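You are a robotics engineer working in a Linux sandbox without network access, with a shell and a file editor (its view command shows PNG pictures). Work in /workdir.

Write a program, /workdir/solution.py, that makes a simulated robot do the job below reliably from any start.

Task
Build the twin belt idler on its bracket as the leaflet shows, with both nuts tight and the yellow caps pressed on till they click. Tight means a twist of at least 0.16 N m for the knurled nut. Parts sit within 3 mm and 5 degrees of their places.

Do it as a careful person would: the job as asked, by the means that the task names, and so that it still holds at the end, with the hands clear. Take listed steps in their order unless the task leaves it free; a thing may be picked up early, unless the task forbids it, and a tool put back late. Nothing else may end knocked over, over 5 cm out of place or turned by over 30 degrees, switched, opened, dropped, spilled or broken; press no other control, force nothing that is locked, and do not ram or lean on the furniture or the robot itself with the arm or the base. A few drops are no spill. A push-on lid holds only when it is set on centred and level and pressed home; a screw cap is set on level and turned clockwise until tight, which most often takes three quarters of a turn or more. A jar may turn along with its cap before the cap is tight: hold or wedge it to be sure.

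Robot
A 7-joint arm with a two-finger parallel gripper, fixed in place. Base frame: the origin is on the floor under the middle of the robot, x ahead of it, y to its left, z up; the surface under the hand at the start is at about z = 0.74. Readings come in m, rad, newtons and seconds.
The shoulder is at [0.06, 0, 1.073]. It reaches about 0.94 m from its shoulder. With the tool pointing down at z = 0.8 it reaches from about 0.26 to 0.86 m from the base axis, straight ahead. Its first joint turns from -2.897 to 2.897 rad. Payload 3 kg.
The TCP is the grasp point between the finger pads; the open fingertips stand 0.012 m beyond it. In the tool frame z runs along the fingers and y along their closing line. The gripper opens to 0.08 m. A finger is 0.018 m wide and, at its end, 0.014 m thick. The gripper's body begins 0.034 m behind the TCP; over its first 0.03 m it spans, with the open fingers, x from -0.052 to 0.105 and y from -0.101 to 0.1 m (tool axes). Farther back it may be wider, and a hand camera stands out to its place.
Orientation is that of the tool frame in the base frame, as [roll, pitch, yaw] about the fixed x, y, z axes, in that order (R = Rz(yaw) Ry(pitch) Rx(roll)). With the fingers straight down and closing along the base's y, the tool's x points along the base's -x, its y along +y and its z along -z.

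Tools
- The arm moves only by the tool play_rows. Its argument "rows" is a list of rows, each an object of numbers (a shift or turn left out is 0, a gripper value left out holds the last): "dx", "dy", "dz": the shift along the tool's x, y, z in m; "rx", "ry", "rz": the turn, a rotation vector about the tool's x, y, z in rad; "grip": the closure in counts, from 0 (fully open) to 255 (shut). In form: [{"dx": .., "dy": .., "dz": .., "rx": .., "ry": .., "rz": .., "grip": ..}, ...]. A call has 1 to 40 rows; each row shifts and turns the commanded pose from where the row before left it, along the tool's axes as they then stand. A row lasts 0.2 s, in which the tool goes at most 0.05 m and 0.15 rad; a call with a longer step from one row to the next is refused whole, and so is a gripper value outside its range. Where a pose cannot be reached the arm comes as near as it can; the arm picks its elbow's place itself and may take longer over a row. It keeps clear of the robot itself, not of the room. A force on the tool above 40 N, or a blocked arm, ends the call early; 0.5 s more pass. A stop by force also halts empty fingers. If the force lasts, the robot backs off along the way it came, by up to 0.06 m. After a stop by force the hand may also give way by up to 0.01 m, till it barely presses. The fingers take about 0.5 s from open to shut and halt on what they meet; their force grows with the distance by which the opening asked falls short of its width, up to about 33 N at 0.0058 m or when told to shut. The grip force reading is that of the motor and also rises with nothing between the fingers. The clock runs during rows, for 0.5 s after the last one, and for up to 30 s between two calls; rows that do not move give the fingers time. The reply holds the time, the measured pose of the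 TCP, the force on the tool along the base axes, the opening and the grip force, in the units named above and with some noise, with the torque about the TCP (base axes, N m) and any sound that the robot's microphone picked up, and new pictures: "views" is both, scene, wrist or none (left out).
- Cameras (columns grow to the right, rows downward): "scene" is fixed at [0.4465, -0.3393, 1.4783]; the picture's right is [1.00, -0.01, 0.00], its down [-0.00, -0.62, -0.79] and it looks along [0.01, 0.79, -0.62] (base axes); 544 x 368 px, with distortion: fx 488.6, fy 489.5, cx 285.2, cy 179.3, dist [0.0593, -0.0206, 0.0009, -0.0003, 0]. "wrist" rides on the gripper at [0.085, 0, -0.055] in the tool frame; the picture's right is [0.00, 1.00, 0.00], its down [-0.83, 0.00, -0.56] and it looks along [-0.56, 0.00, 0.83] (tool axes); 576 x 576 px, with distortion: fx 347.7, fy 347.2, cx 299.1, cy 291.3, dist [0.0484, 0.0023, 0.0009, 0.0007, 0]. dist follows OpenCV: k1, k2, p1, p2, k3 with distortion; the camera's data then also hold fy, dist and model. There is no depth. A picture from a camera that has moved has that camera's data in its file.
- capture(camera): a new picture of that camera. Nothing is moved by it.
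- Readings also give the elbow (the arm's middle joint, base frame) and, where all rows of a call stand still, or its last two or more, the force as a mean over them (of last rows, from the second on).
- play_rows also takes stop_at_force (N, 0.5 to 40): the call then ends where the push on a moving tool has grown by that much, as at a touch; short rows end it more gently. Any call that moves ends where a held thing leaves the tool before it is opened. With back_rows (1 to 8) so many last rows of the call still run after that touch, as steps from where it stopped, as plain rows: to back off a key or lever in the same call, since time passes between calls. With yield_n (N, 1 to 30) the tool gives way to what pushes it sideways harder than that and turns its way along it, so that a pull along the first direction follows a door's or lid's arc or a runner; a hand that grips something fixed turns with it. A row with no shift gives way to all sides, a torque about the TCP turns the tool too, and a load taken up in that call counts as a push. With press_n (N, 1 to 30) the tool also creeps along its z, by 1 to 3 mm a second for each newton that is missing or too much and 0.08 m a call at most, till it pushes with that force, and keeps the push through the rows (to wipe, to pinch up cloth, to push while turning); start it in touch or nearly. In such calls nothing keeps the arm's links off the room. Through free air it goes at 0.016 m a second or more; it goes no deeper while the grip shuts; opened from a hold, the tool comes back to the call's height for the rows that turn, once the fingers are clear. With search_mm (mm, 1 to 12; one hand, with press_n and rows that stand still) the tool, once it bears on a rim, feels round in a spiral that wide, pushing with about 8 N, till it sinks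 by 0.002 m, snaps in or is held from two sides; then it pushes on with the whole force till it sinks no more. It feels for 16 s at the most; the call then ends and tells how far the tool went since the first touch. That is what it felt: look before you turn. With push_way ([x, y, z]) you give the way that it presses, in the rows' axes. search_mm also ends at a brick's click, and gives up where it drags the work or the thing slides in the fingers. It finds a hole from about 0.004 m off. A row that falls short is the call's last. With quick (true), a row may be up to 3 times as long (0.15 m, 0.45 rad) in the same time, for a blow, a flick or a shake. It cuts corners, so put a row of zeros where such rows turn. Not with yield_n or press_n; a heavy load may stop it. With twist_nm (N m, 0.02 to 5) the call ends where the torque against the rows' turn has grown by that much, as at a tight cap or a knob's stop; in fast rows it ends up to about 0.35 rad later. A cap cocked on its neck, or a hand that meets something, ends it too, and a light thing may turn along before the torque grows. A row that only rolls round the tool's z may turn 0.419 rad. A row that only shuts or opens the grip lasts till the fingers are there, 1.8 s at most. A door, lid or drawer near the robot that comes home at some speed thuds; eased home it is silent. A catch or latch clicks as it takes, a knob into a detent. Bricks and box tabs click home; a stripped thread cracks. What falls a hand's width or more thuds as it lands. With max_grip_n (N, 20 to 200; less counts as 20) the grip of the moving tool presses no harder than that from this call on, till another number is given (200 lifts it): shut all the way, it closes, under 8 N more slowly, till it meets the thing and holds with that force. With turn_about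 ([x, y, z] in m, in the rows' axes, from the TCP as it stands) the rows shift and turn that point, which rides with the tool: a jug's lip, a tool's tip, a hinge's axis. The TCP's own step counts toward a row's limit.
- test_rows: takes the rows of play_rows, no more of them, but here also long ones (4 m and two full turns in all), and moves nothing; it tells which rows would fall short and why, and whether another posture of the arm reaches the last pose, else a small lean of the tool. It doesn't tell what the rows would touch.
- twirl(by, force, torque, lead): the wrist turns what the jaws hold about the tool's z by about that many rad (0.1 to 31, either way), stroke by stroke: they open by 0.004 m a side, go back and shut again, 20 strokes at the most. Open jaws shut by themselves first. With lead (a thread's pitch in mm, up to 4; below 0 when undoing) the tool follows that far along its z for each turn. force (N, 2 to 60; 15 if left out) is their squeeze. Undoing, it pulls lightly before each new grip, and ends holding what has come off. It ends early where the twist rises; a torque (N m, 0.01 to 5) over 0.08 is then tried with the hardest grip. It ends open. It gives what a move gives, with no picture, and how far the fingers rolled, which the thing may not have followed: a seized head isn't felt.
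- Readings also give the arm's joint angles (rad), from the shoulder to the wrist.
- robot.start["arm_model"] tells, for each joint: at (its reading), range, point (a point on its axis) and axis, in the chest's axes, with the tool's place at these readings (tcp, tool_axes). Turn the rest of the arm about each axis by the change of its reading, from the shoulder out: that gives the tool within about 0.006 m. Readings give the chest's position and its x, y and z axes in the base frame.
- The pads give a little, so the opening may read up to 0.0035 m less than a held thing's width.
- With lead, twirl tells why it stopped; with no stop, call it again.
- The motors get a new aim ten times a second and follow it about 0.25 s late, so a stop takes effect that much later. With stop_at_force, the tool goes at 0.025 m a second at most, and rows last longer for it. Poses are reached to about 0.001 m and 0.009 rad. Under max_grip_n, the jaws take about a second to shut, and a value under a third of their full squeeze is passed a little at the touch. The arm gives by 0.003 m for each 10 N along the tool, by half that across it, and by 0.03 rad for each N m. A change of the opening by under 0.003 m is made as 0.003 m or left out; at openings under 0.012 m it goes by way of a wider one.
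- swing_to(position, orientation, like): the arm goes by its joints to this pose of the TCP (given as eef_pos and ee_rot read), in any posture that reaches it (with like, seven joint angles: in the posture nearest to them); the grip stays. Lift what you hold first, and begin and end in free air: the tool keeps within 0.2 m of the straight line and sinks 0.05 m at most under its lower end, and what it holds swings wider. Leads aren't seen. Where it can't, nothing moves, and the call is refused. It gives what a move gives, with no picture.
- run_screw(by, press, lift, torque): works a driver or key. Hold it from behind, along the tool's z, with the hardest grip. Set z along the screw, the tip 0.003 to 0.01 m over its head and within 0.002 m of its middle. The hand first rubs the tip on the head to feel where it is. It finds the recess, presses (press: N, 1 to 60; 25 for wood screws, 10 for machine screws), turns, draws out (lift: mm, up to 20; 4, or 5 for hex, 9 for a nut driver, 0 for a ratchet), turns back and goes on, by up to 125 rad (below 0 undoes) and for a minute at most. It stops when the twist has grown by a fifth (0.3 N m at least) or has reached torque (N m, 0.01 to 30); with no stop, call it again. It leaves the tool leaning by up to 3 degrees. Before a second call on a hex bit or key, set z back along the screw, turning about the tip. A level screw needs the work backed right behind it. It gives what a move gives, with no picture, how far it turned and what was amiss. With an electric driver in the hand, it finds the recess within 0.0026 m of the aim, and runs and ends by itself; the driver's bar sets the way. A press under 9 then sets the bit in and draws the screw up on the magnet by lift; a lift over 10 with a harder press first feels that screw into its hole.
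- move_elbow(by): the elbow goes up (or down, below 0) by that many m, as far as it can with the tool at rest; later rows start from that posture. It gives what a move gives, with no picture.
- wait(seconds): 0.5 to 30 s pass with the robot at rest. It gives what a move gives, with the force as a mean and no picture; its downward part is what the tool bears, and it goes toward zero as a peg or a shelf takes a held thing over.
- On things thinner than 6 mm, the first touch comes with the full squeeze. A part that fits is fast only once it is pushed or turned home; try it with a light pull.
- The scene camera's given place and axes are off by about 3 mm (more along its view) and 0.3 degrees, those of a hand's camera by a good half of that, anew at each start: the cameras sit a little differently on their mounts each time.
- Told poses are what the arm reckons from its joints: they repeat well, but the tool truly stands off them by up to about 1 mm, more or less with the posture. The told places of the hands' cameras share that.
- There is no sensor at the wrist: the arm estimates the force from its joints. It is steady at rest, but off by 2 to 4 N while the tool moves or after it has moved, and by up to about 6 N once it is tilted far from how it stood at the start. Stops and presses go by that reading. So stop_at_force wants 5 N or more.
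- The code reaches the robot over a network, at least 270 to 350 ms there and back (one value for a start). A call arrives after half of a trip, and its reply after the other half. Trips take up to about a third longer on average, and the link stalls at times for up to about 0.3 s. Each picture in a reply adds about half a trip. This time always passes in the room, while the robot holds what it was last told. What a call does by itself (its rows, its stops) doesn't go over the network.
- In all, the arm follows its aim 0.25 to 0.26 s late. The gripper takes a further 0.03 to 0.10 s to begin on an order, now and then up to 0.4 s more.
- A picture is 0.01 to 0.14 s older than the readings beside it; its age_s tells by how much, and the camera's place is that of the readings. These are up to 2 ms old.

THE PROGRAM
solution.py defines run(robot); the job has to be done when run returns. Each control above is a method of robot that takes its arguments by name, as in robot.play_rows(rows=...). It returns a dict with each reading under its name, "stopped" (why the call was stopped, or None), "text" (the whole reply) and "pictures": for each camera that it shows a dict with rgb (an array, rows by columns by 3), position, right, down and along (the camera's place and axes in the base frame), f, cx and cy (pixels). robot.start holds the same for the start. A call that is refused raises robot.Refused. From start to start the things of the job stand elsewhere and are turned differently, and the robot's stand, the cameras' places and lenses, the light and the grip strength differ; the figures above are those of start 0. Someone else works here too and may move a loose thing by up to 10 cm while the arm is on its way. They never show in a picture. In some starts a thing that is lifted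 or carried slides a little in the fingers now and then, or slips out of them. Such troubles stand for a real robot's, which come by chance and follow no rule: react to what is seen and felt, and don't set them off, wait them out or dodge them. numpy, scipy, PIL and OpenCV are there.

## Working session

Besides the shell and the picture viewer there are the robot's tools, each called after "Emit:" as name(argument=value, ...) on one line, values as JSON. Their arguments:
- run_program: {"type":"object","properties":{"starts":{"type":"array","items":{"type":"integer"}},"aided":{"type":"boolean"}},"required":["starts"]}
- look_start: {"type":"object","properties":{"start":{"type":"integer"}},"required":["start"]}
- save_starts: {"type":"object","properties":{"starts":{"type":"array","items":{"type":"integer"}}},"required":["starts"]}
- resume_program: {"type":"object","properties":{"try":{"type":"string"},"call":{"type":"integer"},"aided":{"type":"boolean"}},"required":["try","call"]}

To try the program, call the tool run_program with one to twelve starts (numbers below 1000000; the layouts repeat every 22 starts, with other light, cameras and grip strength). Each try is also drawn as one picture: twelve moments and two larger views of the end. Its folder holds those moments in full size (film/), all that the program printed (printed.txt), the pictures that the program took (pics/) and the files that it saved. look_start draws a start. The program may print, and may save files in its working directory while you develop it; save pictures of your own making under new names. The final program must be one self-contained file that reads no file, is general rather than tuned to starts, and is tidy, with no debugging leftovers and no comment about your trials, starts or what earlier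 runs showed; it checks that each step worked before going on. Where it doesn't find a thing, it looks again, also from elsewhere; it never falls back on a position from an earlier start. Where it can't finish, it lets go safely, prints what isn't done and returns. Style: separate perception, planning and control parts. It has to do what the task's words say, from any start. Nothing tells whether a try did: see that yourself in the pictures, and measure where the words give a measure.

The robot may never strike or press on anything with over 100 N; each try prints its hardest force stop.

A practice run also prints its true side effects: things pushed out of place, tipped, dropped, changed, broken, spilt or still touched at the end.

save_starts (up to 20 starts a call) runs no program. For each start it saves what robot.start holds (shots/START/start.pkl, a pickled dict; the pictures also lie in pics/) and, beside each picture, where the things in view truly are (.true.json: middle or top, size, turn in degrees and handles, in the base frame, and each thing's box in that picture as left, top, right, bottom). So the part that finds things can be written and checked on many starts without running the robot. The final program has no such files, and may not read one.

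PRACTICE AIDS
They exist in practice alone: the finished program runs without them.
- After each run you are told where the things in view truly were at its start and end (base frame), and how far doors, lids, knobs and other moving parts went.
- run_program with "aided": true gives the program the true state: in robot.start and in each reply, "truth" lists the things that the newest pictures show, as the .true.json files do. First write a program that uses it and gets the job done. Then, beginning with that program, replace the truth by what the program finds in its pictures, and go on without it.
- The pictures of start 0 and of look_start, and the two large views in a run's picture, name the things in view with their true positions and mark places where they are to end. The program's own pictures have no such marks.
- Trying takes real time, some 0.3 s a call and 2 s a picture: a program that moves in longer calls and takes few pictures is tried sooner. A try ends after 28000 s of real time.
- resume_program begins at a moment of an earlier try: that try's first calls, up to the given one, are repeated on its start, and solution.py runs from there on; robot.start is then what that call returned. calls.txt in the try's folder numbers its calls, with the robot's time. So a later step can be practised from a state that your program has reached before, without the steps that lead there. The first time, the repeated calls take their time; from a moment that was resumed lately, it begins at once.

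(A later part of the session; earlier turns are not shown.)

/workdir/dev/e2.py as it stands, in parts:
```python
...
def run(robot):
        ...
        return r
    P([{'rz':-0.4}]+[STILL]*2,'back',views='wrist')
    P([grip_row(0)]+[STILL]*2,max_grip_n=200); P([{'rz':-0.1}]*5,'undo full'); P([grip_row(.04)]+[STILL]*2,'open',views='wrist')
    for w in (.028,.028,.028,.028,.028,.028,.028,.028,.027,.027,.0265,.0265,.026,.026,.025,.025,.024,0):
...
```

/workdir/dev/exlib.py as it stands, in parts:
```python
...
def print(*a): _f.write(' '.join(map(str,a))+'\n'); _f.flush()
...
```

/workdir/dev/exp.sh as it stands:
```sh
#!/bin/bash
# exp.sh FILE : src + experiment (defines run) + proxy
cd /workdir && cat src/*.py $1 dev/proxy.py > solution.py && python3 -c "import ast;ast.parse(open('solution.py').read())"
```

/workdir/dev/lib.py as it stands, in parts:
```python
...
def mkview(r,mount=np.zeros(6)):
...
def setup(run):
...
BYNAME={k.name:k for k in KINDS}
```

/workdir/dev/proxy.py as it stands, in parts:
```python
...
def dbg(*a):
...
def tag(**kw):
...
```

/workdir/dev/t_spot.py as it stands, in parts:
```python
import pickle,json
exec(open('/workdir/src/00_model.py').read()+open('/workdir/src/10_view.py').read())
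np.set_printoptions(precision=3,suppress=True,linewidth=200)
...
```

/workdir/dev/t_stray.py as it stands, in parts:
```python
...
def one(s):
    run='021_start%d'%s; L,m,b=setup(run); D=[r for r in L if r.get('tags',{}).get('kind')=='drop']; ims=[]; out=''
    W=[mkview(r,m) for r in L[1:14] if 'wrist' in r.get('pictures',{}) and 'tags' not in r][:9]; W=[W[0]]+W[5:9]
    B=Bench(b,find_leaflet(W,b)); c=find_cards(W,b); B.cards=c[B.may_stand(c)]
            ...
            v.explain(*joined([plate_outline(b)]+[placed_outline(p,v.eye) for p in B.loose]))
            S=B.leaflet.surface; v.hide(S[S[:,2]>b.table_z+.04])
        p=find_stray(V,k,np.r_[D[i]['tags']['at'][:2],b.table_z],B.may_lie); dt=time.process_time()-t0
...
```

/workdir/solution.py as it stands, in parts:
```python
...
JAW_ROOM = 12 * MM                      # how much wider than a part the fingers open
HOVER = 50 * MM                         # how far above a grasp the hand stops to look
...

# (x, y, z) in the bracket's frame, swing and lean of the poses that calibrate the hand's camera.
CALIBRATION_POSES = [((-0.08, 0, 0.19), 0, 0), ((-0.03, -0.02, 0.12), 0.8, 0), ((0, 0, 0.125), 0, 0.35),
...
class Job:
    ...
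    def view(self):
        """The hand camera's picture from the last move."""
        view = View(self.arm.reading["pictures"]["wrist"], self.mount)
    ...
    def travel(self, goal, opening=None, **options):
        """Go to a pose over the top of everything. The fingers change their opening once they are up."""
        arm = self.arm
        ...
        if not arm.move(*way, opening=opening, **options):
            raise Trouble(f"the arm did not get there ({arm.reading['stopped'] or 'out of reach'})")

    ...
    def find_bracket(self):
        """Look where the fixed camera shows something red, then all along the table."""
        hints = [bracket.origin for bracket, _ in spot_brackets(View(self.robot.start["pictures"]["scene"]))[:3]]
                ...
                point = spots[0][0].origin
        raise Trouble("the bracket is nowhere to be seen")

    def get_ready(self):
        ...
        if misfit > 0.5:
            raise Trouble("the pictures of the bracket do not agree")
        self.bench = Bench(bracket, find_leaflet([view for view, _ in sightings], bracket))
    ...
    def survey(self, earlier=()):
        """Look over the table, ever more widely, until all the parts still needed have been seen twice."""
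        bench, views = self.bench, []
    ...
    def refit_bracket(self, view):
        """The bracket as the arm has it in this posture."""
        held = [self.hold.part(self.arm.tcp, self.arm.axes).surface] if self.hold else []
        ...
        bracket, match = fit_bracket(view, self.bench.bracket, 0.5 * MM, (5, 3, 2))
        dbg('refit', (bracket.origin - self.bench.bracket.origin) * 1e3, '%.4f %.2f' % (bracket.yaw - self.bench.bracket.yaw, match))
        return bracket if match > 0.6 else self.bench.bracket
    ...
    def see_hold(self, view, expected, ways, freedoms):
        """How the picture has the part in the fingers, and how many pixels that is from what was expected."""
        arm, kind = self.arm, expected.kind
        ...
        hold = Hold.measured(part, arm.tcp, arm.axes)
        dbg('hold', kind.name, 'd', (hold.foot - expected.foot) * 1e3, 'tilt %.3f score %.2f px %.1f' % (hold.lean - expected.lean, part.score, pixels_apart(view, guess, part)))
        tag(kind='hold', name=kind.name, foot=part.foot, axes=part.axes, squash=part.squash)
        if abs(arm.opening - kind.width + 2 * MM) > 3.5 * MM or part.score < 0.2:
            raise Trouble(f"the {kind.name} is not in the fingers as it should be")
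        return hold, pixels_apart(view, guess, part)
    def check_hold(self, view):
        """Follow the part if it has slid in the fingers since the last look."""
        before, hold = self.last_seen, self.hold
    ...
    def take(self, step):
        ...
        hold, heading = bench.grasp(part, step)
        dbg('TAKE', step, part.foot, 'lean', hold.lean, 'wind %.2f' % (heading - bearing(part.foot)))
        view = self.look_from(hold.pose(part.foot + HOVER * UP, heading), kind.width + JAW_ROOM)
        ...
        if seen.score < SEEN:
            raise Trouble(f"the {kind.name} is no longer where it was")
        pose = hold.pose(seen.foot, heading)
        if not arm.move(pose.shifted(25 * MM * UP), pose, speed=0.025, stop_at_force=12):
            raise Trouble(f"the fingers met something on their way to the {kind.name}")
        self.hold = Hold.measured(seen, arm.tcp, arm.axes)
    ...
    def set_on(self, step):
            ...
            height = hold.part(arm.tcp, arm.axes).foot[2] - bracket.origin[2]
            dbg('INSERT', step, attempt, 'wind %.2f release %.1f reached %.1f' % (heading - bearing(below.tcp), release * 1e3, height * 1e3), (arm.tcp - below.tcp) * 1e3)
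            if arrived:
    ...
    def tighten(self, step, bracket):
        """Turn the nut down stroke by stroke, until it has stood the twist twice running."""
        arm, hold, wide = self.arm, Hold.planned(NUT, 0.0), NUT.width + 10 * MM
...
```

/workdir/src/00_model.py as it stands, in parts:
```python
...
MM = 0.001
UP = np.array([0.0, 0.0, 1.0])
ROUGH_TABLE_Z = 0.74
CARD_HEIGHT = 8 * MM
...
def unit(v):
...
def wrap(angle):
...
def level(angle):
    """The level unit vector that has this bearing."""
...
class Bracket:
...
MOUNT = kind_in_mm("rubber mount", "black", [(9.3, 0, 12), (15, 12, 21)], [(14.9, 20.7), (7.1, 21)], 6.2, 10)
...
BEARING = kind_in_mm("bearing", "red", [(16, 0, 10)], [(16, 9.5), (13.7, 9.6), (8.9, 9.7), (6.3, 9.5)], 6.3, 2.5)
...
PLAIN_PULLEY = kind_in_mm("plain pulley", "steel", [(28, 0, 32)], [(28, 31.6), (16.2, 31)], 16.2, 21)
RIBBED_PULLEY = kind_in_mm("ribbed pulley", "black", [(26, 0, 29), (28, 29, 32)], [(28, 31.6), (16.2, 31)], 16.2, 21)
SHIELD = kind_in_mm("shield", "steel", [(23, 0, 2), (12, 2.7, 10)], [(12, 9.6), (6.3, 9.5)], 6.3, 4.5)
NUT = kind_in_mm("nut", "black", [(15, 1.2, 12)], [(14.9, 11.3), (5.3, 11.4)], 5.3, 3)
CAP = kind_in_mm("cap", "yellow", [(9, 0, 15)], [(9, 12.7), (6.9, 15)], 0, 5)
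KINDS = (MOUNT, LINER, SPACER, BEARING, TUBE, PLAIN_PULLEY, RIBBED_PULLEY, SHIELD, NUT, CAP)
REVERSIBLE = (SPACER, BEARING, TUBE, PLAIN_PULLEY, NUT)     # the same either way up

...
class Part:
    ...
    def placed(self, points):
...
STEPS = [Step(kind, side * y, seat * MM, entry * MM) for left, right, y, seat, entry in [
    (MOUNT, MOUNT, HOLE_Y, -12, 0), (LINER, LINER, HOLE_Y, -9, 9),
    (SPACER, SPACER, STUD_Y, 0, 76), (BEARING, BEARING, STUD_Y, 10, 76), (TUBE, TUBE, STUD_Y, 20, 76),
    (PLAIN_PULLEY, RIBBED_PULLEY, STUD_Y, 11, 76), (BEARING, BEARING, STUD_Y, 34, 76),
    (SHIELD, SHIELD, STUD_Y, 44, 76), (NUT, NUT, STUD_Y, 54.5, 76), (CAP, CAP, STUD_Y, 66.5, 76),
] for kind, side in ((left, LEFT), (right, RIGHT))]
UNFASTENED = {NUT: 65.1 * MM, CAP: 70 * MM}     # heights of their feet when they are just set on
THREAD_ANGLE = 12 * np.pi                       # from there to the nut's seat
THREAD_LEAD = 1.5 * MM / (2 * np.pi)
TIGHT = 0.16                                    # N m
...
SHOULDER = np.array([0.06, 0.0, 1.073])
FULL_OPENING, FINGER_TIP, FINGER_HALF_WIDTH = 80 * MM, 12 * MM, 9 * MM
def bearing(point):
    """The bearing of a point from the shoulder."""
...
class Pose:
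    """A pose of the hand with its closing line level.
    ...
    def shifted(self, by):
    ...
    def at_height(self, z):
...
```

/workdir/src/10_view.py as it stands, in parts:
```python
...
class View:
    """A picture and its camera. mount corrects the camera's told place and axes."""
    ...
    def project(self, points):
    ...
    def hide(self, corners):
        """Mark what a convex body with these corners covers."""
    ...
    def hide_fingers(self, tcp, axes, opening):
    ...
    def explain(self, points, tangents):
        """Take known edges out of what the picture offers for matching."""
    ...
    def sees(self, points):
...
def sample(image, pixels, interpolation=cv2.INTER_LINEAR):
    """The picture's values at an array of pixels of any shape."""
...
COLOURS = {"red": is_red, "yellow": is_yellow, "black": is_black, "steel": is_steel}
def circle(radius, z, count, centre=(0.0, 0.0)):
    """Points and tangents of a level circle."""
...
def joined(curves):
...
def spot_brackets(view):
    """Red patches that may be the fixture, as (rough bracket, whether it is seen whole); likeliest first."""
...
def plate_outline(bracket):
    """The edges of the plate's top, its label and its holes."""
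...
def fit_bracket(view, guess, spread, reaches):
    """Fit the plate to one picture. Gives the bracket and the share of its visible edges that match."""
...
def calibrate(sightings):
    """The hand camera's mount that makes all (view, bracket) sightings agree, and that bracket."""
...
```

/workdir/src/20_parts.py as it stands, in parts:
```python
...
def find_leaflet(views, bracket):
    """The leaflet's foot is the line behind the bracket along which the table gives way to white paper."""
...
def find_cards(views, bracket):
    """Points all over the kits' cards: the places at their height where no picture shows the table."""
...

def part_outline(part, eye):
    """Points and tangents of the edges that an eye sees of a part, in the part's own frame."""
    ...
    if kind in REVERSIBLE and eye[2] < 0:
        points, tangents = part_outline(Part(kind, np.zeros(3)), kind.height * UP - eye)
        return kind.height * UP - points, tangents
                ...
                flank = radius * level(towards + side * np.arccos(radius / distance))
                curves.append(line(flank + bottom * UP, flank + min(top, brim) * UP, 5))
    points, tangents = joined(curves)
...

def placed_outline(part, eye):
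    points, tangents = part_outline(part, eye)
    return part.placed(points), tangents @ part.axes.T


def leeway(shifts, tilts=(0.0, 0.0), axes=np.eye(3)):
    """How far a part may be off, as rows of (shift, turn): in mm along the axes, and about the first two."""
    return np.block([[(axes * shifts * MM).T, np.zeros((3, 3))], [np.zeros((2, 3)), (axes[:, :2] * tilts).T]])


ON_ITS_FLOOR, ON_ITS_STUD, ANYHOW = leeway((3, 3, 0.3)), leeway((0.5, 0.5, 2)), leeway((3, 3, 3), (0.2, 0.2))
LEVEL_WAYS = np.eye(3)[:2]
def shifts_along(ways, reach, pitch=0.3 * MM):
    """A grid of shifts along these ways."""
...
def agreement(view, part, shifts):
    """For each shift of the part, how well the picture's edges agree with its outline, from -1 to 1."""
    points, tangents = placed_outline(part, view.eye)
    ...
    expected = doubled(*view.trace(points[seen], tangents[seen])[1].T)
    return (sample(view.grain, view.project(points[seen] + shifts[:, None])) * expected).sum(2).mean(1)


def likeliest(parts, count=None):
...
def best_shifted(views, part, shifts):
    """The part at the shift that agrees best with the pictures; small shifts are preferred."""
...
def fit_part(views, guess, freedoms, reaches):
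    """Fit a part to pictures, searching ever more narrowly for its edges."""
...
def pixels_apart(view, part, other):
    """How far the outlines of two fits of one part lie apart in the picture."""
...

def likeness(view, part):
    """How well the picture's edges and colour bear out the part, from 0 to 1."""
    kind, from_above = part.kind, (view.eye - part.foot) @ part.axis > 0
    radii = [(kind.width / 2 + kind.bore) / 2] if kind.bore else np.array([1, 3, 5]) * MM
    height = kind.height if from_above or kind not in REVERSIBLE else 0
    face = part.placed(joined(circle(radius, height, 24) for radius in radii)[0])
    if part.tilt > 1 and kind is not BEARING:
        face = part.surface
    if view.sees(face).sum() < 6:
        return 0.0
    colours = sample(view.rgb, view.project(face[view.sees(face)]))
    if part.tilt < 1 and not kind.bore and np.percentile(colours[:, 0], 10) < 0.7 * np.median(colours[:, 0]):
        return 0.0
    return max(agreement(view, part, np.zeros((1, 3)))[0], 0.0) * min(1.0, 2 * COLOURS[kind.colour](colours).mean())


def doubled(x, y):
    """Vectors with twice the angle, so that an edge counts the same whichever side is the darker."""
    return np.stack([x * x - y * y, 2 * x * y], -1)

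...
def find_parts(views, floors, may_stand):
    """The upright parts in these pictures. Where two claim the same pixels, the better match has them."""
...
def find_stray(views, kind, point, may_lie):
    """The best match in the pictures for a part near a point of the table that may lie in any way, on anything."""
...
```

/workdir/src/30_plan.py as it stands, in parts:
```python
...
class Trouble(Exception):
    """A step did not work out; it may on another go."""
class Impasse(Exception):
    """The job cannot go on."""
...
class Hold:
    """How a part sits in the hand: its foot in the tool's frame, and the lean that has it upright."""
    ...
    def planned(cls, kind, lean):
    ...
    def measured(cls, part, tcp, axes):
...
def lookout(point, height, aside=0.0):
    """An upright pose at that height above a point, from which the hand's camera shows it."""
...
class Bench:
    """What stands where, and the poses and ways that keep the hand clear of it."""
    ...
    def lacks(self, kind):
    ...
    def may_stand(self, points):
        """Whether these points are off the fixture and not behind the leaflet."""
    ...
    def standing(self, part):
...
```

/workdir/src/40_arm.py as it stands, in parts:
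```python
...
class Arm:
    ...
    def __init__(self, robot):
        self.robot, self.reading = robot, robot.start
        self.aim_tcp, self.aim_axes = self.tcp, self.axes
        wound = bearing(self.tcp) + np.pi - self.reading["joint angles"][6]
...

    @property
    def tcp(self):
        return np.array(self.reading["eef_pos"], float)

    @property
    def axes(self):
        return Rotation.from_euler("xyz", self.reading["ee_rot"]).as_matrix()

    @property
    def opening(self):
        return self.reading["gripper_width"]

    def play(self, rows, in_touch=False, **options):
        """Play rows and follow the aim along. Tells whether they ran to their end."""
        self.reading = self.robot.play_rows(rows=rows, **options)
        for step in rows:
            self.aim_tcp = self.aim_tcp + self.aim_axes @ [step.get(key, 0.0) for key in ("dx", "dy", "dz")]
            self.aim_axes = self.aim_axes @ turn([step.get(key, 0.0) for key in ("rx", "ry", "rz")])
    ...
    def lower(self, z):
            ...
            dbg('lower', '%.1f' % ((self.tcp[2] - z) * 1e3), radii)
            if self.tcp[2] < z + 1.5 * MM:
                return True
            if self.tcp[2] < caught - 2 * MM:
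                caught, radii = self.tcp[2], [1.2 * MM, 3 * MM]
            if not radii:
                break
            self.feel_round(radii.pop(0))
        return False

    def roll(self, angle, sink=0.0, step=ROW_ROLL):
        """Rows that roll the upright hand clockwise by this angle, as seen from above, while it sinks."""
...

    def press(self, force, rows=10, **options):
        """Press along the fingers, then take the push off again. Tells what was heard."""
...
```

```bash
cd /workdir && cat > src/50_job.py <<'E'


# =============================================================================
# The job
# =============================================================================

# (x, y, z) in the bracket's frame, swing and lean of the poses that calibrate the hand's camera.
CALIBRATION_POSES = [((-0.03, -0.02, 0.12), 0.8, 0), ((0, 0, 0.125), 0, 0.35),
                     ((-0.03, 0.02, 0.12), -0.8, 0), ((-0.09, 0, 0.11), 0, -0.25)]
# (distance from the shoulder, angle from the bracket) of the places where parts are looked for, round by round.
SURVEY = [[(0.68, -0.32), (0.74, -0.55), (0.68, 0.32), (0.74, 0.55)],
          [(0.8, 0.4), (0.6, 0.45), (0.6, -0.45), (0.8, -0.4)],
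          [(0.72, -0.8), (0.55, -0.7), (0.52, -0.1), (0.52, 0.15), (0.55, 0.7), (0.72, 0.8)]]
SEARCH = list(product((0.52, 0.66, 0.8), np.linspace(-0.75, 0.75, 7)))
SEEN, PLAINLY_SEEN = 0.35, 0.55     # likenesses from which a part counts as being there
SEAT_TOLERANCE = 2.5 * MM
RUBBER_GRIP = 26.5 * MM             # the opening that holds a rubber mount and leaves it round
SQUEEZE = {NUT: {"max_grip_n": 33}, CAP: {"max_grip_n": 24}}
ATTEMPTS = 6


class Job:
    def __init__(self, robot):
        self.robot, self.arm = robot, Arm(robot)
        self.mount, self.bench = np.zeros(6), None
        self.hold = None        # how the part in the fingers is taken to sit
        self.last_seen = None   # how a picture last showed it to sit

    def travel(self, goal, opening=None, **options):
        """Go to a pose over the top of everything. The fingers change their opening once they are up."""
        arm, way = self.arm, [goal]
        if self.bench:
            way = self.bench.route(arm.pose, goal, opening or arm.opening, self.hold)
            if opening is not None and way[0].tcp[2] > arm.tcp[2] + 5 * MM:
                arm.move(way.pop(0))
        if not arm.move(*way, opening=opening, **options):
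            raise Trouble(f"the arm did not get there ({arm.reading['stopped'] or 'out of reach'})")

    # ----- looking ---------------------------------------------------------

    def view(self):
        """The hand camera's picture from the last move."""
        view = View(self.arm.reading["pictures"]["wrist"], self.mount)
        view.hide_fingers(self.arm.tcp, self.arm.axes, self.arm.opening)
        return view

    def look_from(self, pose, opening=FULL_OPENING):
        self.travel(pose, opening, views="wrist")
        return self.view()

    def find_bracket(self):
        """Look where the fixed camera shows something red, then all along the table."""
        hints = [bracket.origin for bracket, _ in spot_brackets(View(self.robot.start["pictures"]["scene"]))[:3]]
        hints += [0.7 * level(angle) + ROUGH_TABLE_Z * UP for angle in np.arange(1.5, -1.6, -0.5)]
        for point in hints:
            for _ in range(2):
                view = self.look_from(lookout(point, 0.2))
                spots = spot_brackets(view)
                if not spots:
                    break
                bracket, match = fit_bracket(view, spots[0][0], 4 * MM, (12, 8, 4, 2.5))
                if spots[0][1] and match > 0.7:
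                    return bracket, view
                point = spots[0][0].origin
        raise Impasse("the bracket is nowhere to be seen")

    def get_ready(self):
        """Find the bracket, calibrate the hand's camera on it, and find the leaflet, the cards and the parts."""
        bracket, first = self.find_bracket()
        facing = bearing(bracket.origin) + wrap(2 * (bracket.yaw - bearing(bracket.origin))) / 2
        sightings = [(first, bracket)]
        for place, swing, lean in CALIBRATION_POSES:
            view = self.look_from(Pose(Bracket(bracket.origin, facing).point(*place), facing + np.pi + swing, lean))
            sightings.append((view, fit_bracket(view, bracket, 4 * MM, (12, 8, 4, 2.5))[0]))
        self.mount, bracket, misfit = calibrate(sightings)
        if misfit > 0.5:
            raise Impasse("the pictures of the bracket do not agree")
        self.bench = Bench(bracket, find_leaflet([view for view, _ in sightings], bracket))
        dbg('calib', self.mount * 1e3, bracket, misfit, self.bench.leaflet)
        cards = find_cards([first, *self.survey([first])], bracket)
        self.bench.cards = cards[self.bench.may_stand(cards)]

    def survey(self, earlier=()):
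        """Look over the table, ever more widely, until all the parts still needed have been seen twice."""
        bench, views = self.bench, []
        for places in SURVEY:
            views += [self.look_from(lookout(bench.place(*place) + CARD_HEIGHT * UP, 0.25)) for place in places]
            bench.leaflet = find_leaflet([*earlier, *views[:4]], bench.bracket) or bench.leaflet
            bench.loose = [part for part in find_parts(views, bench.floors, bench.may_stand) if part.looks > 1]
            dbg('survey', bench.leaflet, [(p.kind.name, p.foot.round(3).tolist(), round(float(p.score), 2)) for p in bench.loose])
            if not any(bench.lacks(kind) for kind in KINDS):
                break
        return views

    def look_round(self, kind, point):
        """The best match for a stray part near this point, as seen from three sides."""
        bench, point = self.bench, np.r_[point[:2], self.bench.bracket.table_z]
        views = [self.look_from(lookout(point, *where)) for where in ((0.2, -0.06), (0.16, 0.0), (0.2, 0.06))]
        for view in views:
            known = bench.loose + [bench.seated(step) for step in bench.done]
            view.explain(*joined([plate_outline(bench.bracket), *(placed_outline(part, view.eye) for part in known)]))
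            if bench.leaflet:
                view.hide(bench.leaflet.surface + 40 * MM * UP)
        part = find_stray(views, kind, point, bench.may_lie)
        dbg('ROUND', kind.name, point, part and (part.middle, 'tilt %.2f score %.2f' % (part.tilt, part.score)))
        tag(kind='stray', name=kind.name, foot=part.foot, axes=part.axes) if part else None
        return part

    def search(self, kind, point):
        """Find a part again: first round the point, then ever farther off. A faint match gets a closer look."""
        places = sorted((self.bench.place(*place) for place in SEARCH), key=lambda place: np.linalg.norm(place - point))
        faint = []
        for place in [point, *places]:
            part = self.look_round(kind, place)
            if part and part.score > SEEN and np.linalg.norm((part.middle - place)[:2]) > 50 * MM:
                part = self.look_round(kind, part.middle)
            if part and part.score > PLAINLY_SEEN:
                return part
            faint += [part] if part and part.score > SEEN else []
        if not faint:
            raise Impasse(f"a {kind.name} is nowhere to be seen")
        return likeliest(faint)[0]

    def refit_bracket(self):
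        """The bracket as the arm has it in this posture."""
        view = self.view()
        held = [self.hold.part(self.arm.tcp, self.arm.axes).surface] if self.hold else []
        for surface in self.bench.built() + held:
            view.hide(surface)
        bracket, match = fit_bracket(view, self.bench.bracket, 0.5 * MM, (5, 3, 2))
        dbg('refit', (bracket.origin - self.bench.bracket.origin) * 1e3, '%.4f %.2f' % (bracket.yaw - self.bench.bracket.yaw, match))
        return bracket if match > 0.6 else self.bench.bracket

    def find_over_seat(self, step):
        """The step's part at any height on its stud or in its hole, as seen from two sides; None if it is not there."""
        bench, seated, views = self.bench, self.bench.seated(step), []
        for aside in (-0.04, 0.04):
            views.append(self.look_from(lookout(seated.foot, 0.125, aside)))
            views[-1].eye += seated.foot - bench.seated(step, self.refit_bracket()).foot
        heights = np.arange(-2 * MM, step.entry - step.seat + 2 * MM, 0.3 * MM)
        part = fit_part(views, best_shifted(views, seated, np.outer(heights, UP)), ON_ITS_STUD, (2, 2))
        dbg('OVER', step, (part.foot - seated.foot) * 1e3, '%.2f' % part.score)
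        tag(kind='over', name=step.kind.name, foot=part.foot, axes=part.axes, among=part.among)
        return part if part.score > SEEN else None

    # ----- taking and putting down -----------------------------------------

    def see_hold(self, expected, ways, freedoms):
        """How the picture has the part in the fingers, and how many pixels that is from what was expected."""
        arm, view, kind = self.arm, self.view(), expected.kind
        guess = expected.part(arm.tcp, arm.axes)
        if kind is MOUNT:
            guess = replace(guess, squash=0.7 * (1 - arm.opening / kind.width))
        part = fit_part([view], best_shifted([view], guess, shifts_along(ways, 5 * MM)), freedoms, (3, 2))
        hold = Hold.measured(part, arm.tcp, arm.axes)
        dbg('hold', kind.name, 'd', (hold.foot - expected.foot) * 1e3, 'tilt %.3f score %.2f px %.1f' % (hold.lean - expected.lean, part.score, pixels_apart(view, guess, part)))
        tag(kind='hold', name=kind.name, foot=part.foot, axes=part.axes, squash=part.squash)
        if not arm.grips or abs(arm.opening - kind.width + 2 * MM) > 3.5 * MM or part.score < 0.2:
            raise Trouble(f"the {kind.name} is not in the fingers as it should be")
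        return hold, pixels_apart(view, guess, part)

    def check_hold(self):
        """Follow the part if it has slid in the fingers since the last look."""
        before, hold, axes = self.last_seen, self.hold, self.arm.axes
        seen, apart = self.see_hold(before, axes.T[::2], leeway((1, 0.3, 1), (0, 0.03), axes))
        if apart > 2.5:
            self.hold = Hold(hold.kind, hold.foot + seen.foot - before.foot, hold.lean + seen.lean - before.lean)
            self.last_seen = seen
            dbg('SLID')

    def pick(self, part, pose):
        """Look at the part from just above the pose, then go down and grip it."""
        arm, kind = self.arm, part.kind
        if pose is None:
            raise Trouble(f"the hand cannot get at the {kind.name}")
        view = self.look_from(pose.shifted(HOVER * UP), kind.width + JAW_ROOM)
        seen = fit_part([view], best_shifted([view], part, shifts_along(LEVEL_WAYS, 4 * MM)), ON_ITS_FLOOR, (2, 2))
        dbg('hover', (seen.foot - part.foot) * 1e3, '%.2f' % seen.score)
        tag(kind='hover', name=kind.name, foot=seen.foot, axes=seen.axes)
        if seen.score < SEEN:
            raise Trouble(f"the {kind.name} is no longer where it was")
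        pose = pose.shifted(seen.foot - part.foot)
        if not arm.move(pose.shifted(25 * MM * UP), pose, speed=0.025, stop_at_force=12):
            raise Trouble(f"the fingers met something on their way to the {kind.name}")
        hold = Hold.measured(seen, arm.tcp, arm.axes)
        self.hold = replace(hold, foot=hold.foot * [1, 0, 1])
        arm.grip(RUBBER_GRIP if kind is MOUNT else 0.0, views="wrist", **SQUEEZE.get(kind, {}))
        if not arm.grips:
            raise Trouble(f"the fingers missed the {kind.name}")

    def take(self, step):
        """Take the farthest of the parts that suit the step."""
        bench = self.bench
        part = max((part for part in bench.loose if part.kind is step.kind),
                   key=lambda part: np.linalg.norm(part.foot - SHOULDER), default=None)
        if part is None:
            raise Trouble(f"no {step.kind.name} has been seen")
        bench.loose.remove(part)
        pose = bench.grasp(part, step)
        dbg('TAKE', step, part.foot, 'lean', pose and pose.lean, 'wind %.2f' % (pose.heading - bearing(part.foot) if pose else 0))
        self.pick(part, pose)
        self.last_seen, apart = self.see_hold(self.hold, LEVEL_WAYS, ON_ITS_FLOOR)
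        if apart > 5:
            self.hold = self.last_seen

    def let_go(self):
        self.arm.grip(max(self.hold.kind.width + JAW_ROOM, self.arm.opening + JAW_ROOM / 2))
        self.hold = None

    def put_down(self):
        """Empty the hand. What it still holds is set down on the table."""
        if self.hold and self.arm.grips:
            pose = self.bench.parking(self.hold)
            dbg('PARK', pose, self.hold.lean)
            self.travel(pose.shifted(15 * MM * UP))
            self.arm.move(pose, speed=0.025, stop_at_force=10)
        if self.hold:
            self.let_go()

    def retrieve(self, step):
        """Find the step's part again and have it stand upright where the hand can take it."""
        bench = self.bench
        for _ in range(ATTEMPTS):
            stray = self.search(step.kind, self.arm.tcp)
            part = bench.standing(stray)
            if part and bench.grasp(part, step):
                bench.loose.append(part)
                return
            pose = bench.rescue(stray)
            dbg('RESCUE', pose, pose and pose.heading - bearing(pose.tcp))
            self.pick(stray, pose)
            self.put_down()
        raise Impasse(f"the {step.kind.name} does not stay upright")

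    # ----- fitting ---------------------------------------------------------

    def set_on(self, step):
        """Take the held part onto its stud or into its hole, as far as the hand can go along, and let go."""
        arm, bench = self.arm, self.bench
        heading = bench.place_heading(step, self.hold)[1]
        self.travel(self.hold.pose(bench.bracket.point(0, step.y, step.entry + 12 * MM), heading), views="wrist")
        for _ in range(2):
            self.check_hold()
            bracket, hold = self.refit_bracket(), self.hold
            release = bench.release_height(step, hold, heading, bench.obstacles())
            above, below = (hold.pose(bracket.point(0, step.y, z), heading) for z in (step.entry + 5 * MM, release))
            arrived = arm.move(above, speed=0.025) and arm.lower(below.tcp[2])
            dbg('INSERT', step, _, 'wind %.2f release %.1f reached %.1f' % (heading - bearing(below.tcp), release * 1e3, (hold.part(arm.tcp, arm.axes).foot[2] - bracket.origin[2]) * 1e3), (arm.tcp - below.tcp) * 1e3)
            if arm.lost_load:
                self.let_go()
                raise Trouble(f"the {step.kind.name} slipped out of the fingers")
            if arrived:
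                self.let_go()
                return bracket
            if not arm.move(above.shifted(7 * MM * UP), speed=0.05, views="wrist"):
                break
        raise Trouble(f"the {step.kind.name} does not go on")

    def tighten(self, step, bracket):
        """Turn the nut down stroke by stroke, until it has stood the twist twice running."""
        arm, wide = self.arm, NUT.width + 10 * MM

        def pose(turn_left, heading):
            return Hold.planned(NUT, 0.0).pose(bracket.point(0, step.y, step.seat + turn_left * THREAD_LEAD), heading)

        def wind_back(turn_left, angle):
            start = (least + most + angle) / 2
            arm.play(arm.roll(arm.pose.heading - start) + [STILL])
            if not arm.move(pose(turn_left, start)):
                raise Trouble("the fingers do not get round the nut")

        least, most = self.bench.stroke(pose(THREAD_ANGLE / 2, 0.0).tcp, wide)
        self.travel(pose(THREAD_ANGLE, np.clip(arm.pose.heading, least, most)), wide)
        strokes = int(np.ceil((THREAD_ANGLE + 1.5) / (most - least)))
        angle, stood = (THREAD_ANGLE + 1.5) / strokes, 0
        for turn_left in np.arange(strokes, 0, -1) * angle:
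            wind_back(turn_left, angle)
            arm.play([grip_row(0.0), *arm.roll(angle, angle * THREAD_LEAD), STILL, STILL, grip_row(wide)])
            if arm.opening < wide - 2 * MM:
                arm.grip(wide)
        for _ in range(12):
            wind_back(0.0, 1.5)
            arm.play([grip_row(0.0), STILL, STILL], in_touch=True)
            arm.play(arm.roll(1.2, step=0.06), in_touch=True, twist_nm=TIGHT + 0.03)
            stood = stood + 1 if "torque" in (arm.reading["stopped"] or "") else 0
            dbg('TWIST', stood)
            arm.play([*arm.roll(0.3), STILL, STILL], in_touch=True)
            arm.grip(wide)
            if stood == 2:
                return
        raise Trouble("the nut does not come tight")

    def press_cap(self, step, bracket):
        """Press on the cap with the shut fingertips, ever harder, until it clicks."""
        arm = self.arm
        top = bracket.point(0, step.y, UNFASTENED[CAP] + CAP.height + FINGER_TIP)
        pose = Pose(top, bearing(top) + np.pi)
        self.travel(pose.shifted(9 * MM * UP), 0.0)
        arm.move(pose, speed=0.025, stop_at_force=8)
        for force in (16, 22, 28):
            arm.press(force)
            dbg('CAP', force, arm.sounds, '%.1f' % ((arm.tcp[2] - top[2]) * 1e3))
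            if arm.heard_click:
                return
        raise Trouble("the cap does not click")

    def check_seat(self, step, bracket):
        """Rise and look whether the part sits where it should; in doubt, look again from two sides."""
        arm, seated = self.arm, self.bench.seated(step, bracket)
        arm.move(self.bench.raised(arm.pose.shifted(30 * MM * UP)), speed=0.1, opening=step.kind.width + JAW_ROOM, views="wrist")
        part = fit_part([self.view()], seated, ON_ITS_STUD, (3, 2))
        dbg('SEAT', step, (part.foot - seated.foot) * 1e3, '%.2f' % part.score)
        tag(kind='seat', name=step.kind.name, foot=part.foot, axes=part.axes, among=part.among)
        if part.score < PLAINLY_SEEN or np.linalg.norm(part.foot - seated.foot) > SEAT_TOLERANCE or ALWAYS:
            part, seated = self.find_over_seat(step), self.bench.seated(step)
        if part is None or np.linalg.norm(part.foot - seated.foot) > SEAT_TOLERANCE:
            raise Trouble(f"the {step.kind.name} is not on its seat")

    def recover(self, step):
        """Sort things out after a trouble. Tells whether the step's part is where set_on would have left it."""
        arm, bench, seat = self.arm, self.bench, self.bench.seated(step).foot
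        self.put_down()
        if not bench.lacks(step.kind):
            return False
        lost_at = arm.pose
        part = self.find_over_seat(step) if np.linalg.norm((lost_at.tcp - seat)[:2]) < 0.1 else None
        if part and (step.kind in UNFASTENED or np.linalg.norm(part.foot - seat) < SEAT_TOLERANCE):
            return True
        self.retrieve(step, part or self.search(step.kind, lost_at.tcp))
        return False

    def fit(self, step):
        """Do one step of the leaflet, with a new go after each trouble."""
        self.arm.sounds.clear()
        for attempt in range(ATTEMPTS):
            try:
                bracket = self.bench.bracket
                if attempt == 0 or not self.recover(step):
                    self.take(step)
                    bracket = self.set_on(step)
                if step.kind is NUT:
                    self.tighten(step, bracket)
                if step.kind is CAP:
                    self.press_cap(step, bracket)
                self.check_seat(step, bracket)
                self.bench.done.append(step)
                return
            except Trouble as trouble:
                dbg('TROUBLE', trouble)
                print(f"{step}: {trouble}")
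        raise Impasse(f"the {step} cannot be fitted")

    def withdraw(self):
        """Put down what is still held and take the hand clear of everything."""
        try:
            self.put_down()
        except Trouble:
            self.let_go()
        self.arm.move(self.arm.pose.at_height(max(self.arm.tcp[2], ROUGH_TABLE_Z + 0.2)))


def run(robot):
    job = Job(robot)
    try:
        job.get_ready()
        for step in STEPS:
            job.fit(step)
        print("The idler is built: both nuts are tight and both caps have clicked.")
    except (Trouble, Impasse, robot.Refused) as reason:
        left = [str(step) for step in STEPS if not job.bench or step not in job.bench.done]
        print(f"Stopped: {reason}. Not fitted: {', '.join(left)}.")
    job.withdraw()
E
python3 - <<'E'
def sub(f, a, b):
    s=open(f).read(); assert s.count(a)>=1, (f,a); open(f,'w').write(s.replace(a,b,1))
A,J='/workdir/src/40_arm.py','/workdir/src/50_job.py'
sub(J,'''    def retrieve(self, step):
        """Find the step's part again and have it stand upright where the hand can take it."""
        bench = self.bench
        for _ in range(ATTEMPTS):
            stray = self.search(step.kind, self.arm.tcp)
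''','''    def retrieve(self, step, stray):
        """Have a stray part stand upright where the hand can take it."""
        bench = self.bench
        for _ in range(ATTEMPTS):
''')
sub(J,'''            self.put_down()
        raise Impasse(f"the {step.kind.name} does not stay''','''            self.put_down()
            stray = self.search(step.kind, self.arm.tcp)
        raise Impasse(f"the {step.kind.name} does not stay''')
sub(A,'''        self.robot, self.reading = robot, robot.start
''','''        self.robot, self.reading, self.sounds = robot, robot.start, set()
''')
sub(A,'''    def play(self''','''    @property
    def lost_load(self):
        return "left the tool" in (self.reading["stopped"] or "")

    @property
    def grips(self):
        return self.opening > 4 * MM and self.reading["grip_force"] > 1.5

    @property
    def heard_click(self):
        return any(word in sound for sound in self.sounds for word in ("click", "snap"))

    def play(self''')
sub(A,'''        for step in rows:
            self.aim_tcp''','''        self.sounds.add(str(self.reading.get("heard")))
        for step in rows:
            self.aim_tcp''')
sub(A,'''            if self.tcp[2] < z + 1.5 * MM:
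                return True
''','''            if self.lost_load or self.tcp[2] < z + 1.5 * MM:
                return not self.lost_load
''')
sub(A,'''            if not radii:
                break
            self.feel_round(radii.pop(0))
''','''            if not radii:
                break
            self.feel_round(radii.pop(0))
            if self.lost_load:
                break
''')
s=open(A).read(); s=s[:s.index('    def press(')]+'''    def press(self, force):
        """Press along the fingers for two seconds."""
        self.play([STILL] * 10, press_n=force)
        self.pose = replace(self.pose, tcp=self.tcp)
        self.aim_tcp = self.tcp + GIVE * force * self.axes[:, 2]
'''; open(A,'w').write(s)
E
sed -i 's/^_W = .*/_W = globals().get("_W", 110); ALWAYS = globals().get("ALWAYS", False)/' dev/proxy.py
time OMP_NUM_THREADS=1 OPENBLAS_NUM_THREADS=1 python3 dev/t_stray.py
```

```text
1 tube          12.5s score 0.64 n3 tilt  12 err 2.0 true [0.278, 0.629, 0.755] tilt 0
1 ribbed pulley 47.6s score 0.61 n3 tilt 178 err 0.7 true [0.646, 0.416, 0.795] tilt 0
1 cap           14.1s score 0.79 n3 tilt 179 err -1.0 no truth
2 rubber mount  33.4s score 0.75 n3 tilt 177 err 0.7 true [0.488, 0.548, 0.772] tilt 180
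2 spacer        9.9s score 0.67 n3 tilt  91 err 0.4 true [0.242, 0.631, 0.76] tilt 90
2 bearing       14.0s score 0.61 n3 tilt  30 err 0.7 true [0.163, 0.741, 0.759] tilt 25
2 plain pulley  22.7s score 0.57 n3 tilt  85 err 4.2 true [0.614, 0.543, 0.768] tilt 90
2 shield        32.6s score 0.58 n3 tilt 137 err 190.0 true [0.518, 0.529, 0.774] tilt 5
2 nut           14.4s score 0.78 n3 tilt  24 err -1.0 no truth
2 cap           15.6s score 0.79 n3 tilt 180 err -1.0 no truth
3 rubber mount  31.5s score 0.67 n3 tilt   1 err 2.5 true [0.431, 0.624, 0.772] tilt 0
3 liner         18.4s score 0.32 n3 tilt 120 err 7.3 true [0.653, 0.48, 0.749] tilt 73
3 bearing       14.5s score 0.71 n3 tilt   1 err 1.6 true [0.25, 0.739, 0.753] tilt 0
3 tube          15.7s score 0.63 n3 tilt  33 err 228.0 true [0.361, 0.595, 0.749] tilt 90
3 shield        39.2s score 0.63 n3 tilt 178 err 2.0 true [0.447, 0.562, 0.767] tilt 180
5 liner         17.4s score 0.44 n3 tilt 107 err 11.6 true [0.679, 0.209, 0.749] tilt 73
5 shield        42.1s score 0.71 n3 tilt   4 err 1.6 true [0.614, -0.247, 0.753] tilt 0
5 cap           15.1s score 0.96 n3 tilt 180 err -1.0 no truth
6 bearing       14.4s score 0.51 n3 tilt  31 err 0.2 true [0.203, 0.73, 0.76] tilt 29
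7 liner         19.0s score 0.40 n3 tilt 102 err 11.4 true [0.829, 0.273, 0.757] tilt 73
7 spacer        7.1s score 0.32 n3 tilt  76 err 4.0 true [0.191, 0.673, 0.76] tilt 90
7 ribbed pulley 40.7s score 0.67 n3 tilt 168 err 3.9 true [0.621, 0.424, 0.761] tilt 11
7 shield        42.0s score 0.64 n3 tilt   5 err 1.7 true [0.683, 0.272, 0.753] tilt 0
7 nut           11.0s score 0.77 n3 tilt  27 err -1.0 no truth

real	9m11.428s
user	16m45.527s
sys	0m50.477s
```

View /workdir/pics/a.png

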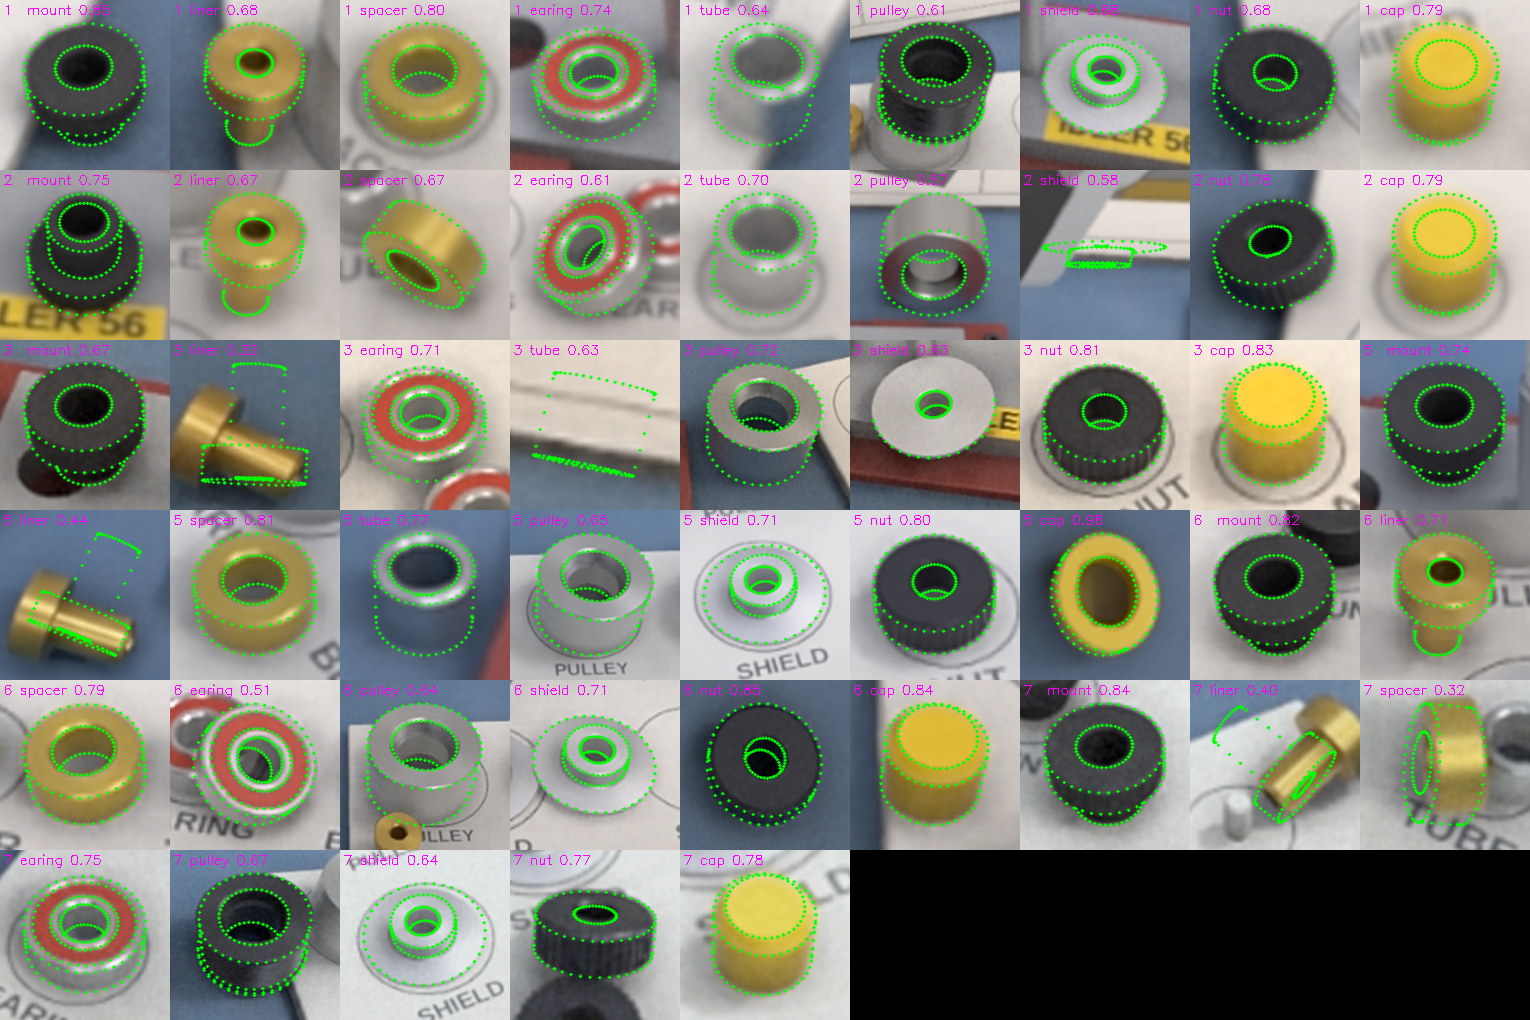

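```bash
cd /workdir && cat > dev/t_score.py <<'E'
from lib import *
from collections import defaultdict
S=defaultdict(list)
for run in ('017_start100','017_start109','017_start118','017_start119','017_start120'):
    L,m,b=setup(run)
    for r in L:
        t=r.get('tags',{})
        if t.get('kind') in ('hover','hold','seat'):
            v=mkview(r,m); p=Part(BYNAME[t['name']],t['foot'],axes=t['axes'],among=t.get('among',()),squash=t.get('squash',0))
            S[t['name'],t['kind']].append(likeness(v,p))
for k in KINDS: print('%-14s'%k.name,*[(w,np.percentile(S[k.name,w],[0,15,50]).round(2).tolist()) for w in ('hover','hold','seat')])
E
python3 dev/t_score.py; cat > dev/ed.py <<'E'
M,V,P,L,A,J=['/workdir/src/'+f for f in ('00_model.py','10_view.py','20_parts.py','30_plan.py','40_arm.py','50_job.py')]
def sub(f, a, b):
    s=open(f).read(); assert s.count(a)==1, (f,s.count(a),a); open(f,'w').write(s.replace(a,b,1))
def between(f, a, b, new):
    s=open(f).read(); i=s.index(a); j=s.index(b,i) if b else len(s); open(f,'w').write(s[:i]+new+s[j:])
E
cd dev && python3 - <<'E'
from ed import *
sub(M,'[(26, 0, 29), (28, 29, 32)], [(28, 31.6), (16.2, 31)], 16.2, 21)','[(28, 0, 3), (26, 3, 29), (28, 29, 32)],\n                           [(28, 31.6), (16.2, 31)], 16.2, 21)')
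sub(M,'PLAIN_PULLEY, NUT)     #','PLAIN_PULLEY, RIBBED_PULLEY, NUT)     #')
sub(P,'def part_outline(part, eye):','def part_outline(part, eye, flank_points=5):')
sub(P,'kind.height * UP - eye)','kind.height * UP - eye, flank_points)')
sub(P,'min(top, brim) * UP, 5))','min(top, brim) * UP, flank_points))')
between(P,'def placed_outline','def leeway(','''def placed_outline(part, eye):
    """The same edges in the base frame, thinned out so that the eye sees their points evenly spread."""
    points, tangents = part_outline(part, eye, 12)
    points, ray = part.placed(points), unit(part.middle - eye)
    across = np.linalg.svd(ray[None])[2][1:].T
    cells = np.floor((points - part.middle) @ across / (part.kind.radius / 7))
    kept = np.unique(cells @ [1, 1000], return_index=True)[1]
    return points[kept], tangents[kept] @ part.axes.T


''')
sub(P,'''    return (sample(view.grain, view.project(points[seen] + shifts[:, None])) * expected).sum(2).mean(1)
''','''    matches = (sample(view.grain, view.project(points[seen] + shifts[:, None])) * expected).sum(2)
    one_sided = np.linalg.norm(matches @ (expected - expected.mean(0)), axis=1) / seen.sum()
    return matches.mean(1) - 0.5 * one_sided
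''')
sub(P,'''outline, from -1 to 1."""''','''outline, in all directions; at most 1."""''')
between(P,'def likeness','def doubled','''def likeness(view, part):
    """How well the picture's edges and colour bear out the part, from 0 to 1."""
    kind, facing = part.kind, unit(view.eye - part.middle) @ part.axis

    def colours(points):
        return sample(view.rgb, view.project(points[view.sees(points)]))

    radii = [(kind.width / 2 + kind.bore) / 2] if kind.bore else np.array([1, 3, 5] if facing > 0 else [3, 6.5, 7.5]) * MM
    face = colours(part.placed(joined(circle(radius, kind.height * (facing > 0), 24) for radius in radii)[0]))
    if len(face) < 6:
        return 0.0
    hollow = np.percentile(face[:, 0], 10) < 0.7 * np.median(face[:, 0])
    if kind is CAP and abs(facing) > 0.4 and hollow == (facing > 0):
        return 0.0
    coloured = COLOURS[kind.colour](face if part.tilt < 1 or kind is BEARING else colours(part.surface))
    return max(agreement(view, part, np.zeros((1, 3)))[0], 0.0) * min(1.0, 2 * coloured.mean())


''')
E
cd .. && python3 dev/t_score.py
```

```text
rubber mount   ('hover', [0.86, 0.87, 0.9]) ('hold', [0.6, 0.7, 0.74]) ('seat', [0.9, 0.9, 0.91])
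liner          ('hover', [0.67, 0.7, 0.74]) ('hold', [0.78, 0.8, 0.88]) ('seat', [0.97, 0.98, 0.98])
spacer         ('hover', [0.81, 0.83, 0.85]) ('hold', [0.79, 0.8, 0.83]) ('seat', [0.82, 0.83, 0.86])
bearing        ('hover', [0.0, 0.76, 0.8]) ('hold', [0.76, 0.79, 0.81]) ('seat', [0.32, 0.56, 0.85])
tube           ('hover', [0.64, 0.67, 0.71]) ('hold', [0.71, 0.74, 0.77]) ('seat', [0.64, 0.67, 0.7])
plain pulley   ('hover', [0.66, 0.68, 0.7]) ('hold', [0.7, 0.74, 0.8]) ('seat', [0.76, 0.8, 0.83])
ribbed pulley  ('hover', [0.66, 0.68, 0.71]) ('hold', [0.65, 0.66, 0.71]) ('seat', [0.66, 0.67, 0.68])
shield         ('hover', [0.65, 0.68, 0.7]) ('hold', [0.0, 0.65, 0.69]) ('seat', [0.67, 0.68, 0.7])
nut            ('hover', [0.63, 0.66, 0.68]) ('hold', [0.79, 0.81, 0.84]) ('seat', [0.7, 0.72, 0.78])
cap            ('hover', [0.86, 0.87, 0.87]) ('hold', [0.7, 0.72, 0.75]) ('seat', [0.8, 0.81, 0.82])
rubber mount   ('hover', [0.81, 0.83, 0.86]) ('hold', [0.48, 0.59, 0.67]) ('seat', [0.9, 0.92, 0.92])
liner          ('hover', [0.77, 0.78, 0.82]) ('hold', [0.79, 0.8, 0.87]) ('seat', [0.97, 0.98, 0.98])
spacer         ('hover', [0.79, 0.83, 0.86]) ('hold', [0.75, 0.79, 0.83]) ('seat', [0.81, 0.82, 0.85])
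bearing        ('hover', [0.0, 0.72, 0.77]) ('hold', [0.74, 0.78, 0.82]) ('seat', [0.32, 0.53, 0.84])
tube           ('hover', [0.59, 0.64, 0.69]) ('hold', [0.65, 0.69, 0.73]) ('seat', [0.63, 0.65, 0.69])
plain pulley   ('hover', [0.67, 0.67, 0.69]) ('hold', [0.65, 0.74, 0.79]) ('seat', [0.73, 0.79, 0.82])
ribbed pulley  ('hover', [0.73, 0.74, 0.79]) ('hold', [0.6, 0.69, 0.71]) ('seat', [0.7, 0.72, 0.76])
shield         ('hover', [0.64, 0.67, 0.7]) ('hold', [0.0, 0.65, 0.7]) ('seat', [0.66, 0.69, 0.72])
nut            ('hover', [0.68, 0.69, 0.72]) ('hold', [0.7, 0.73, 0.79]) ('seat', [0.62, 0.66, 0.72])
cap            ('hover', [0.84, 0.85, 0.85]) ('hold', [0.62, 0.66, 0.69]) ('seat', [0.8, 0.81, 0.81])
```

```bash
cd /workdir && sed -i 's/S=B.leaflet.surface; v.hide(S\[S\[:,2\]>b.table_z+.04\])/v.hide(B.leaflet.surface+.04*UP)/' dev/t_stray.py && (OMP_NUM_THREADS=1 OPENBLAS_NUM_THREADS=1 nohup python3 dev/t_stray.py > /tmp/stray.txt 2>&1 &) ; echo "ALWAYS=True" > dev/e4.py && dev/exp.sh dev/e4.py; python3 -m pyflakes solution.py 2>&1 | head
```

```text
python3.13: No module named pyflakes
```

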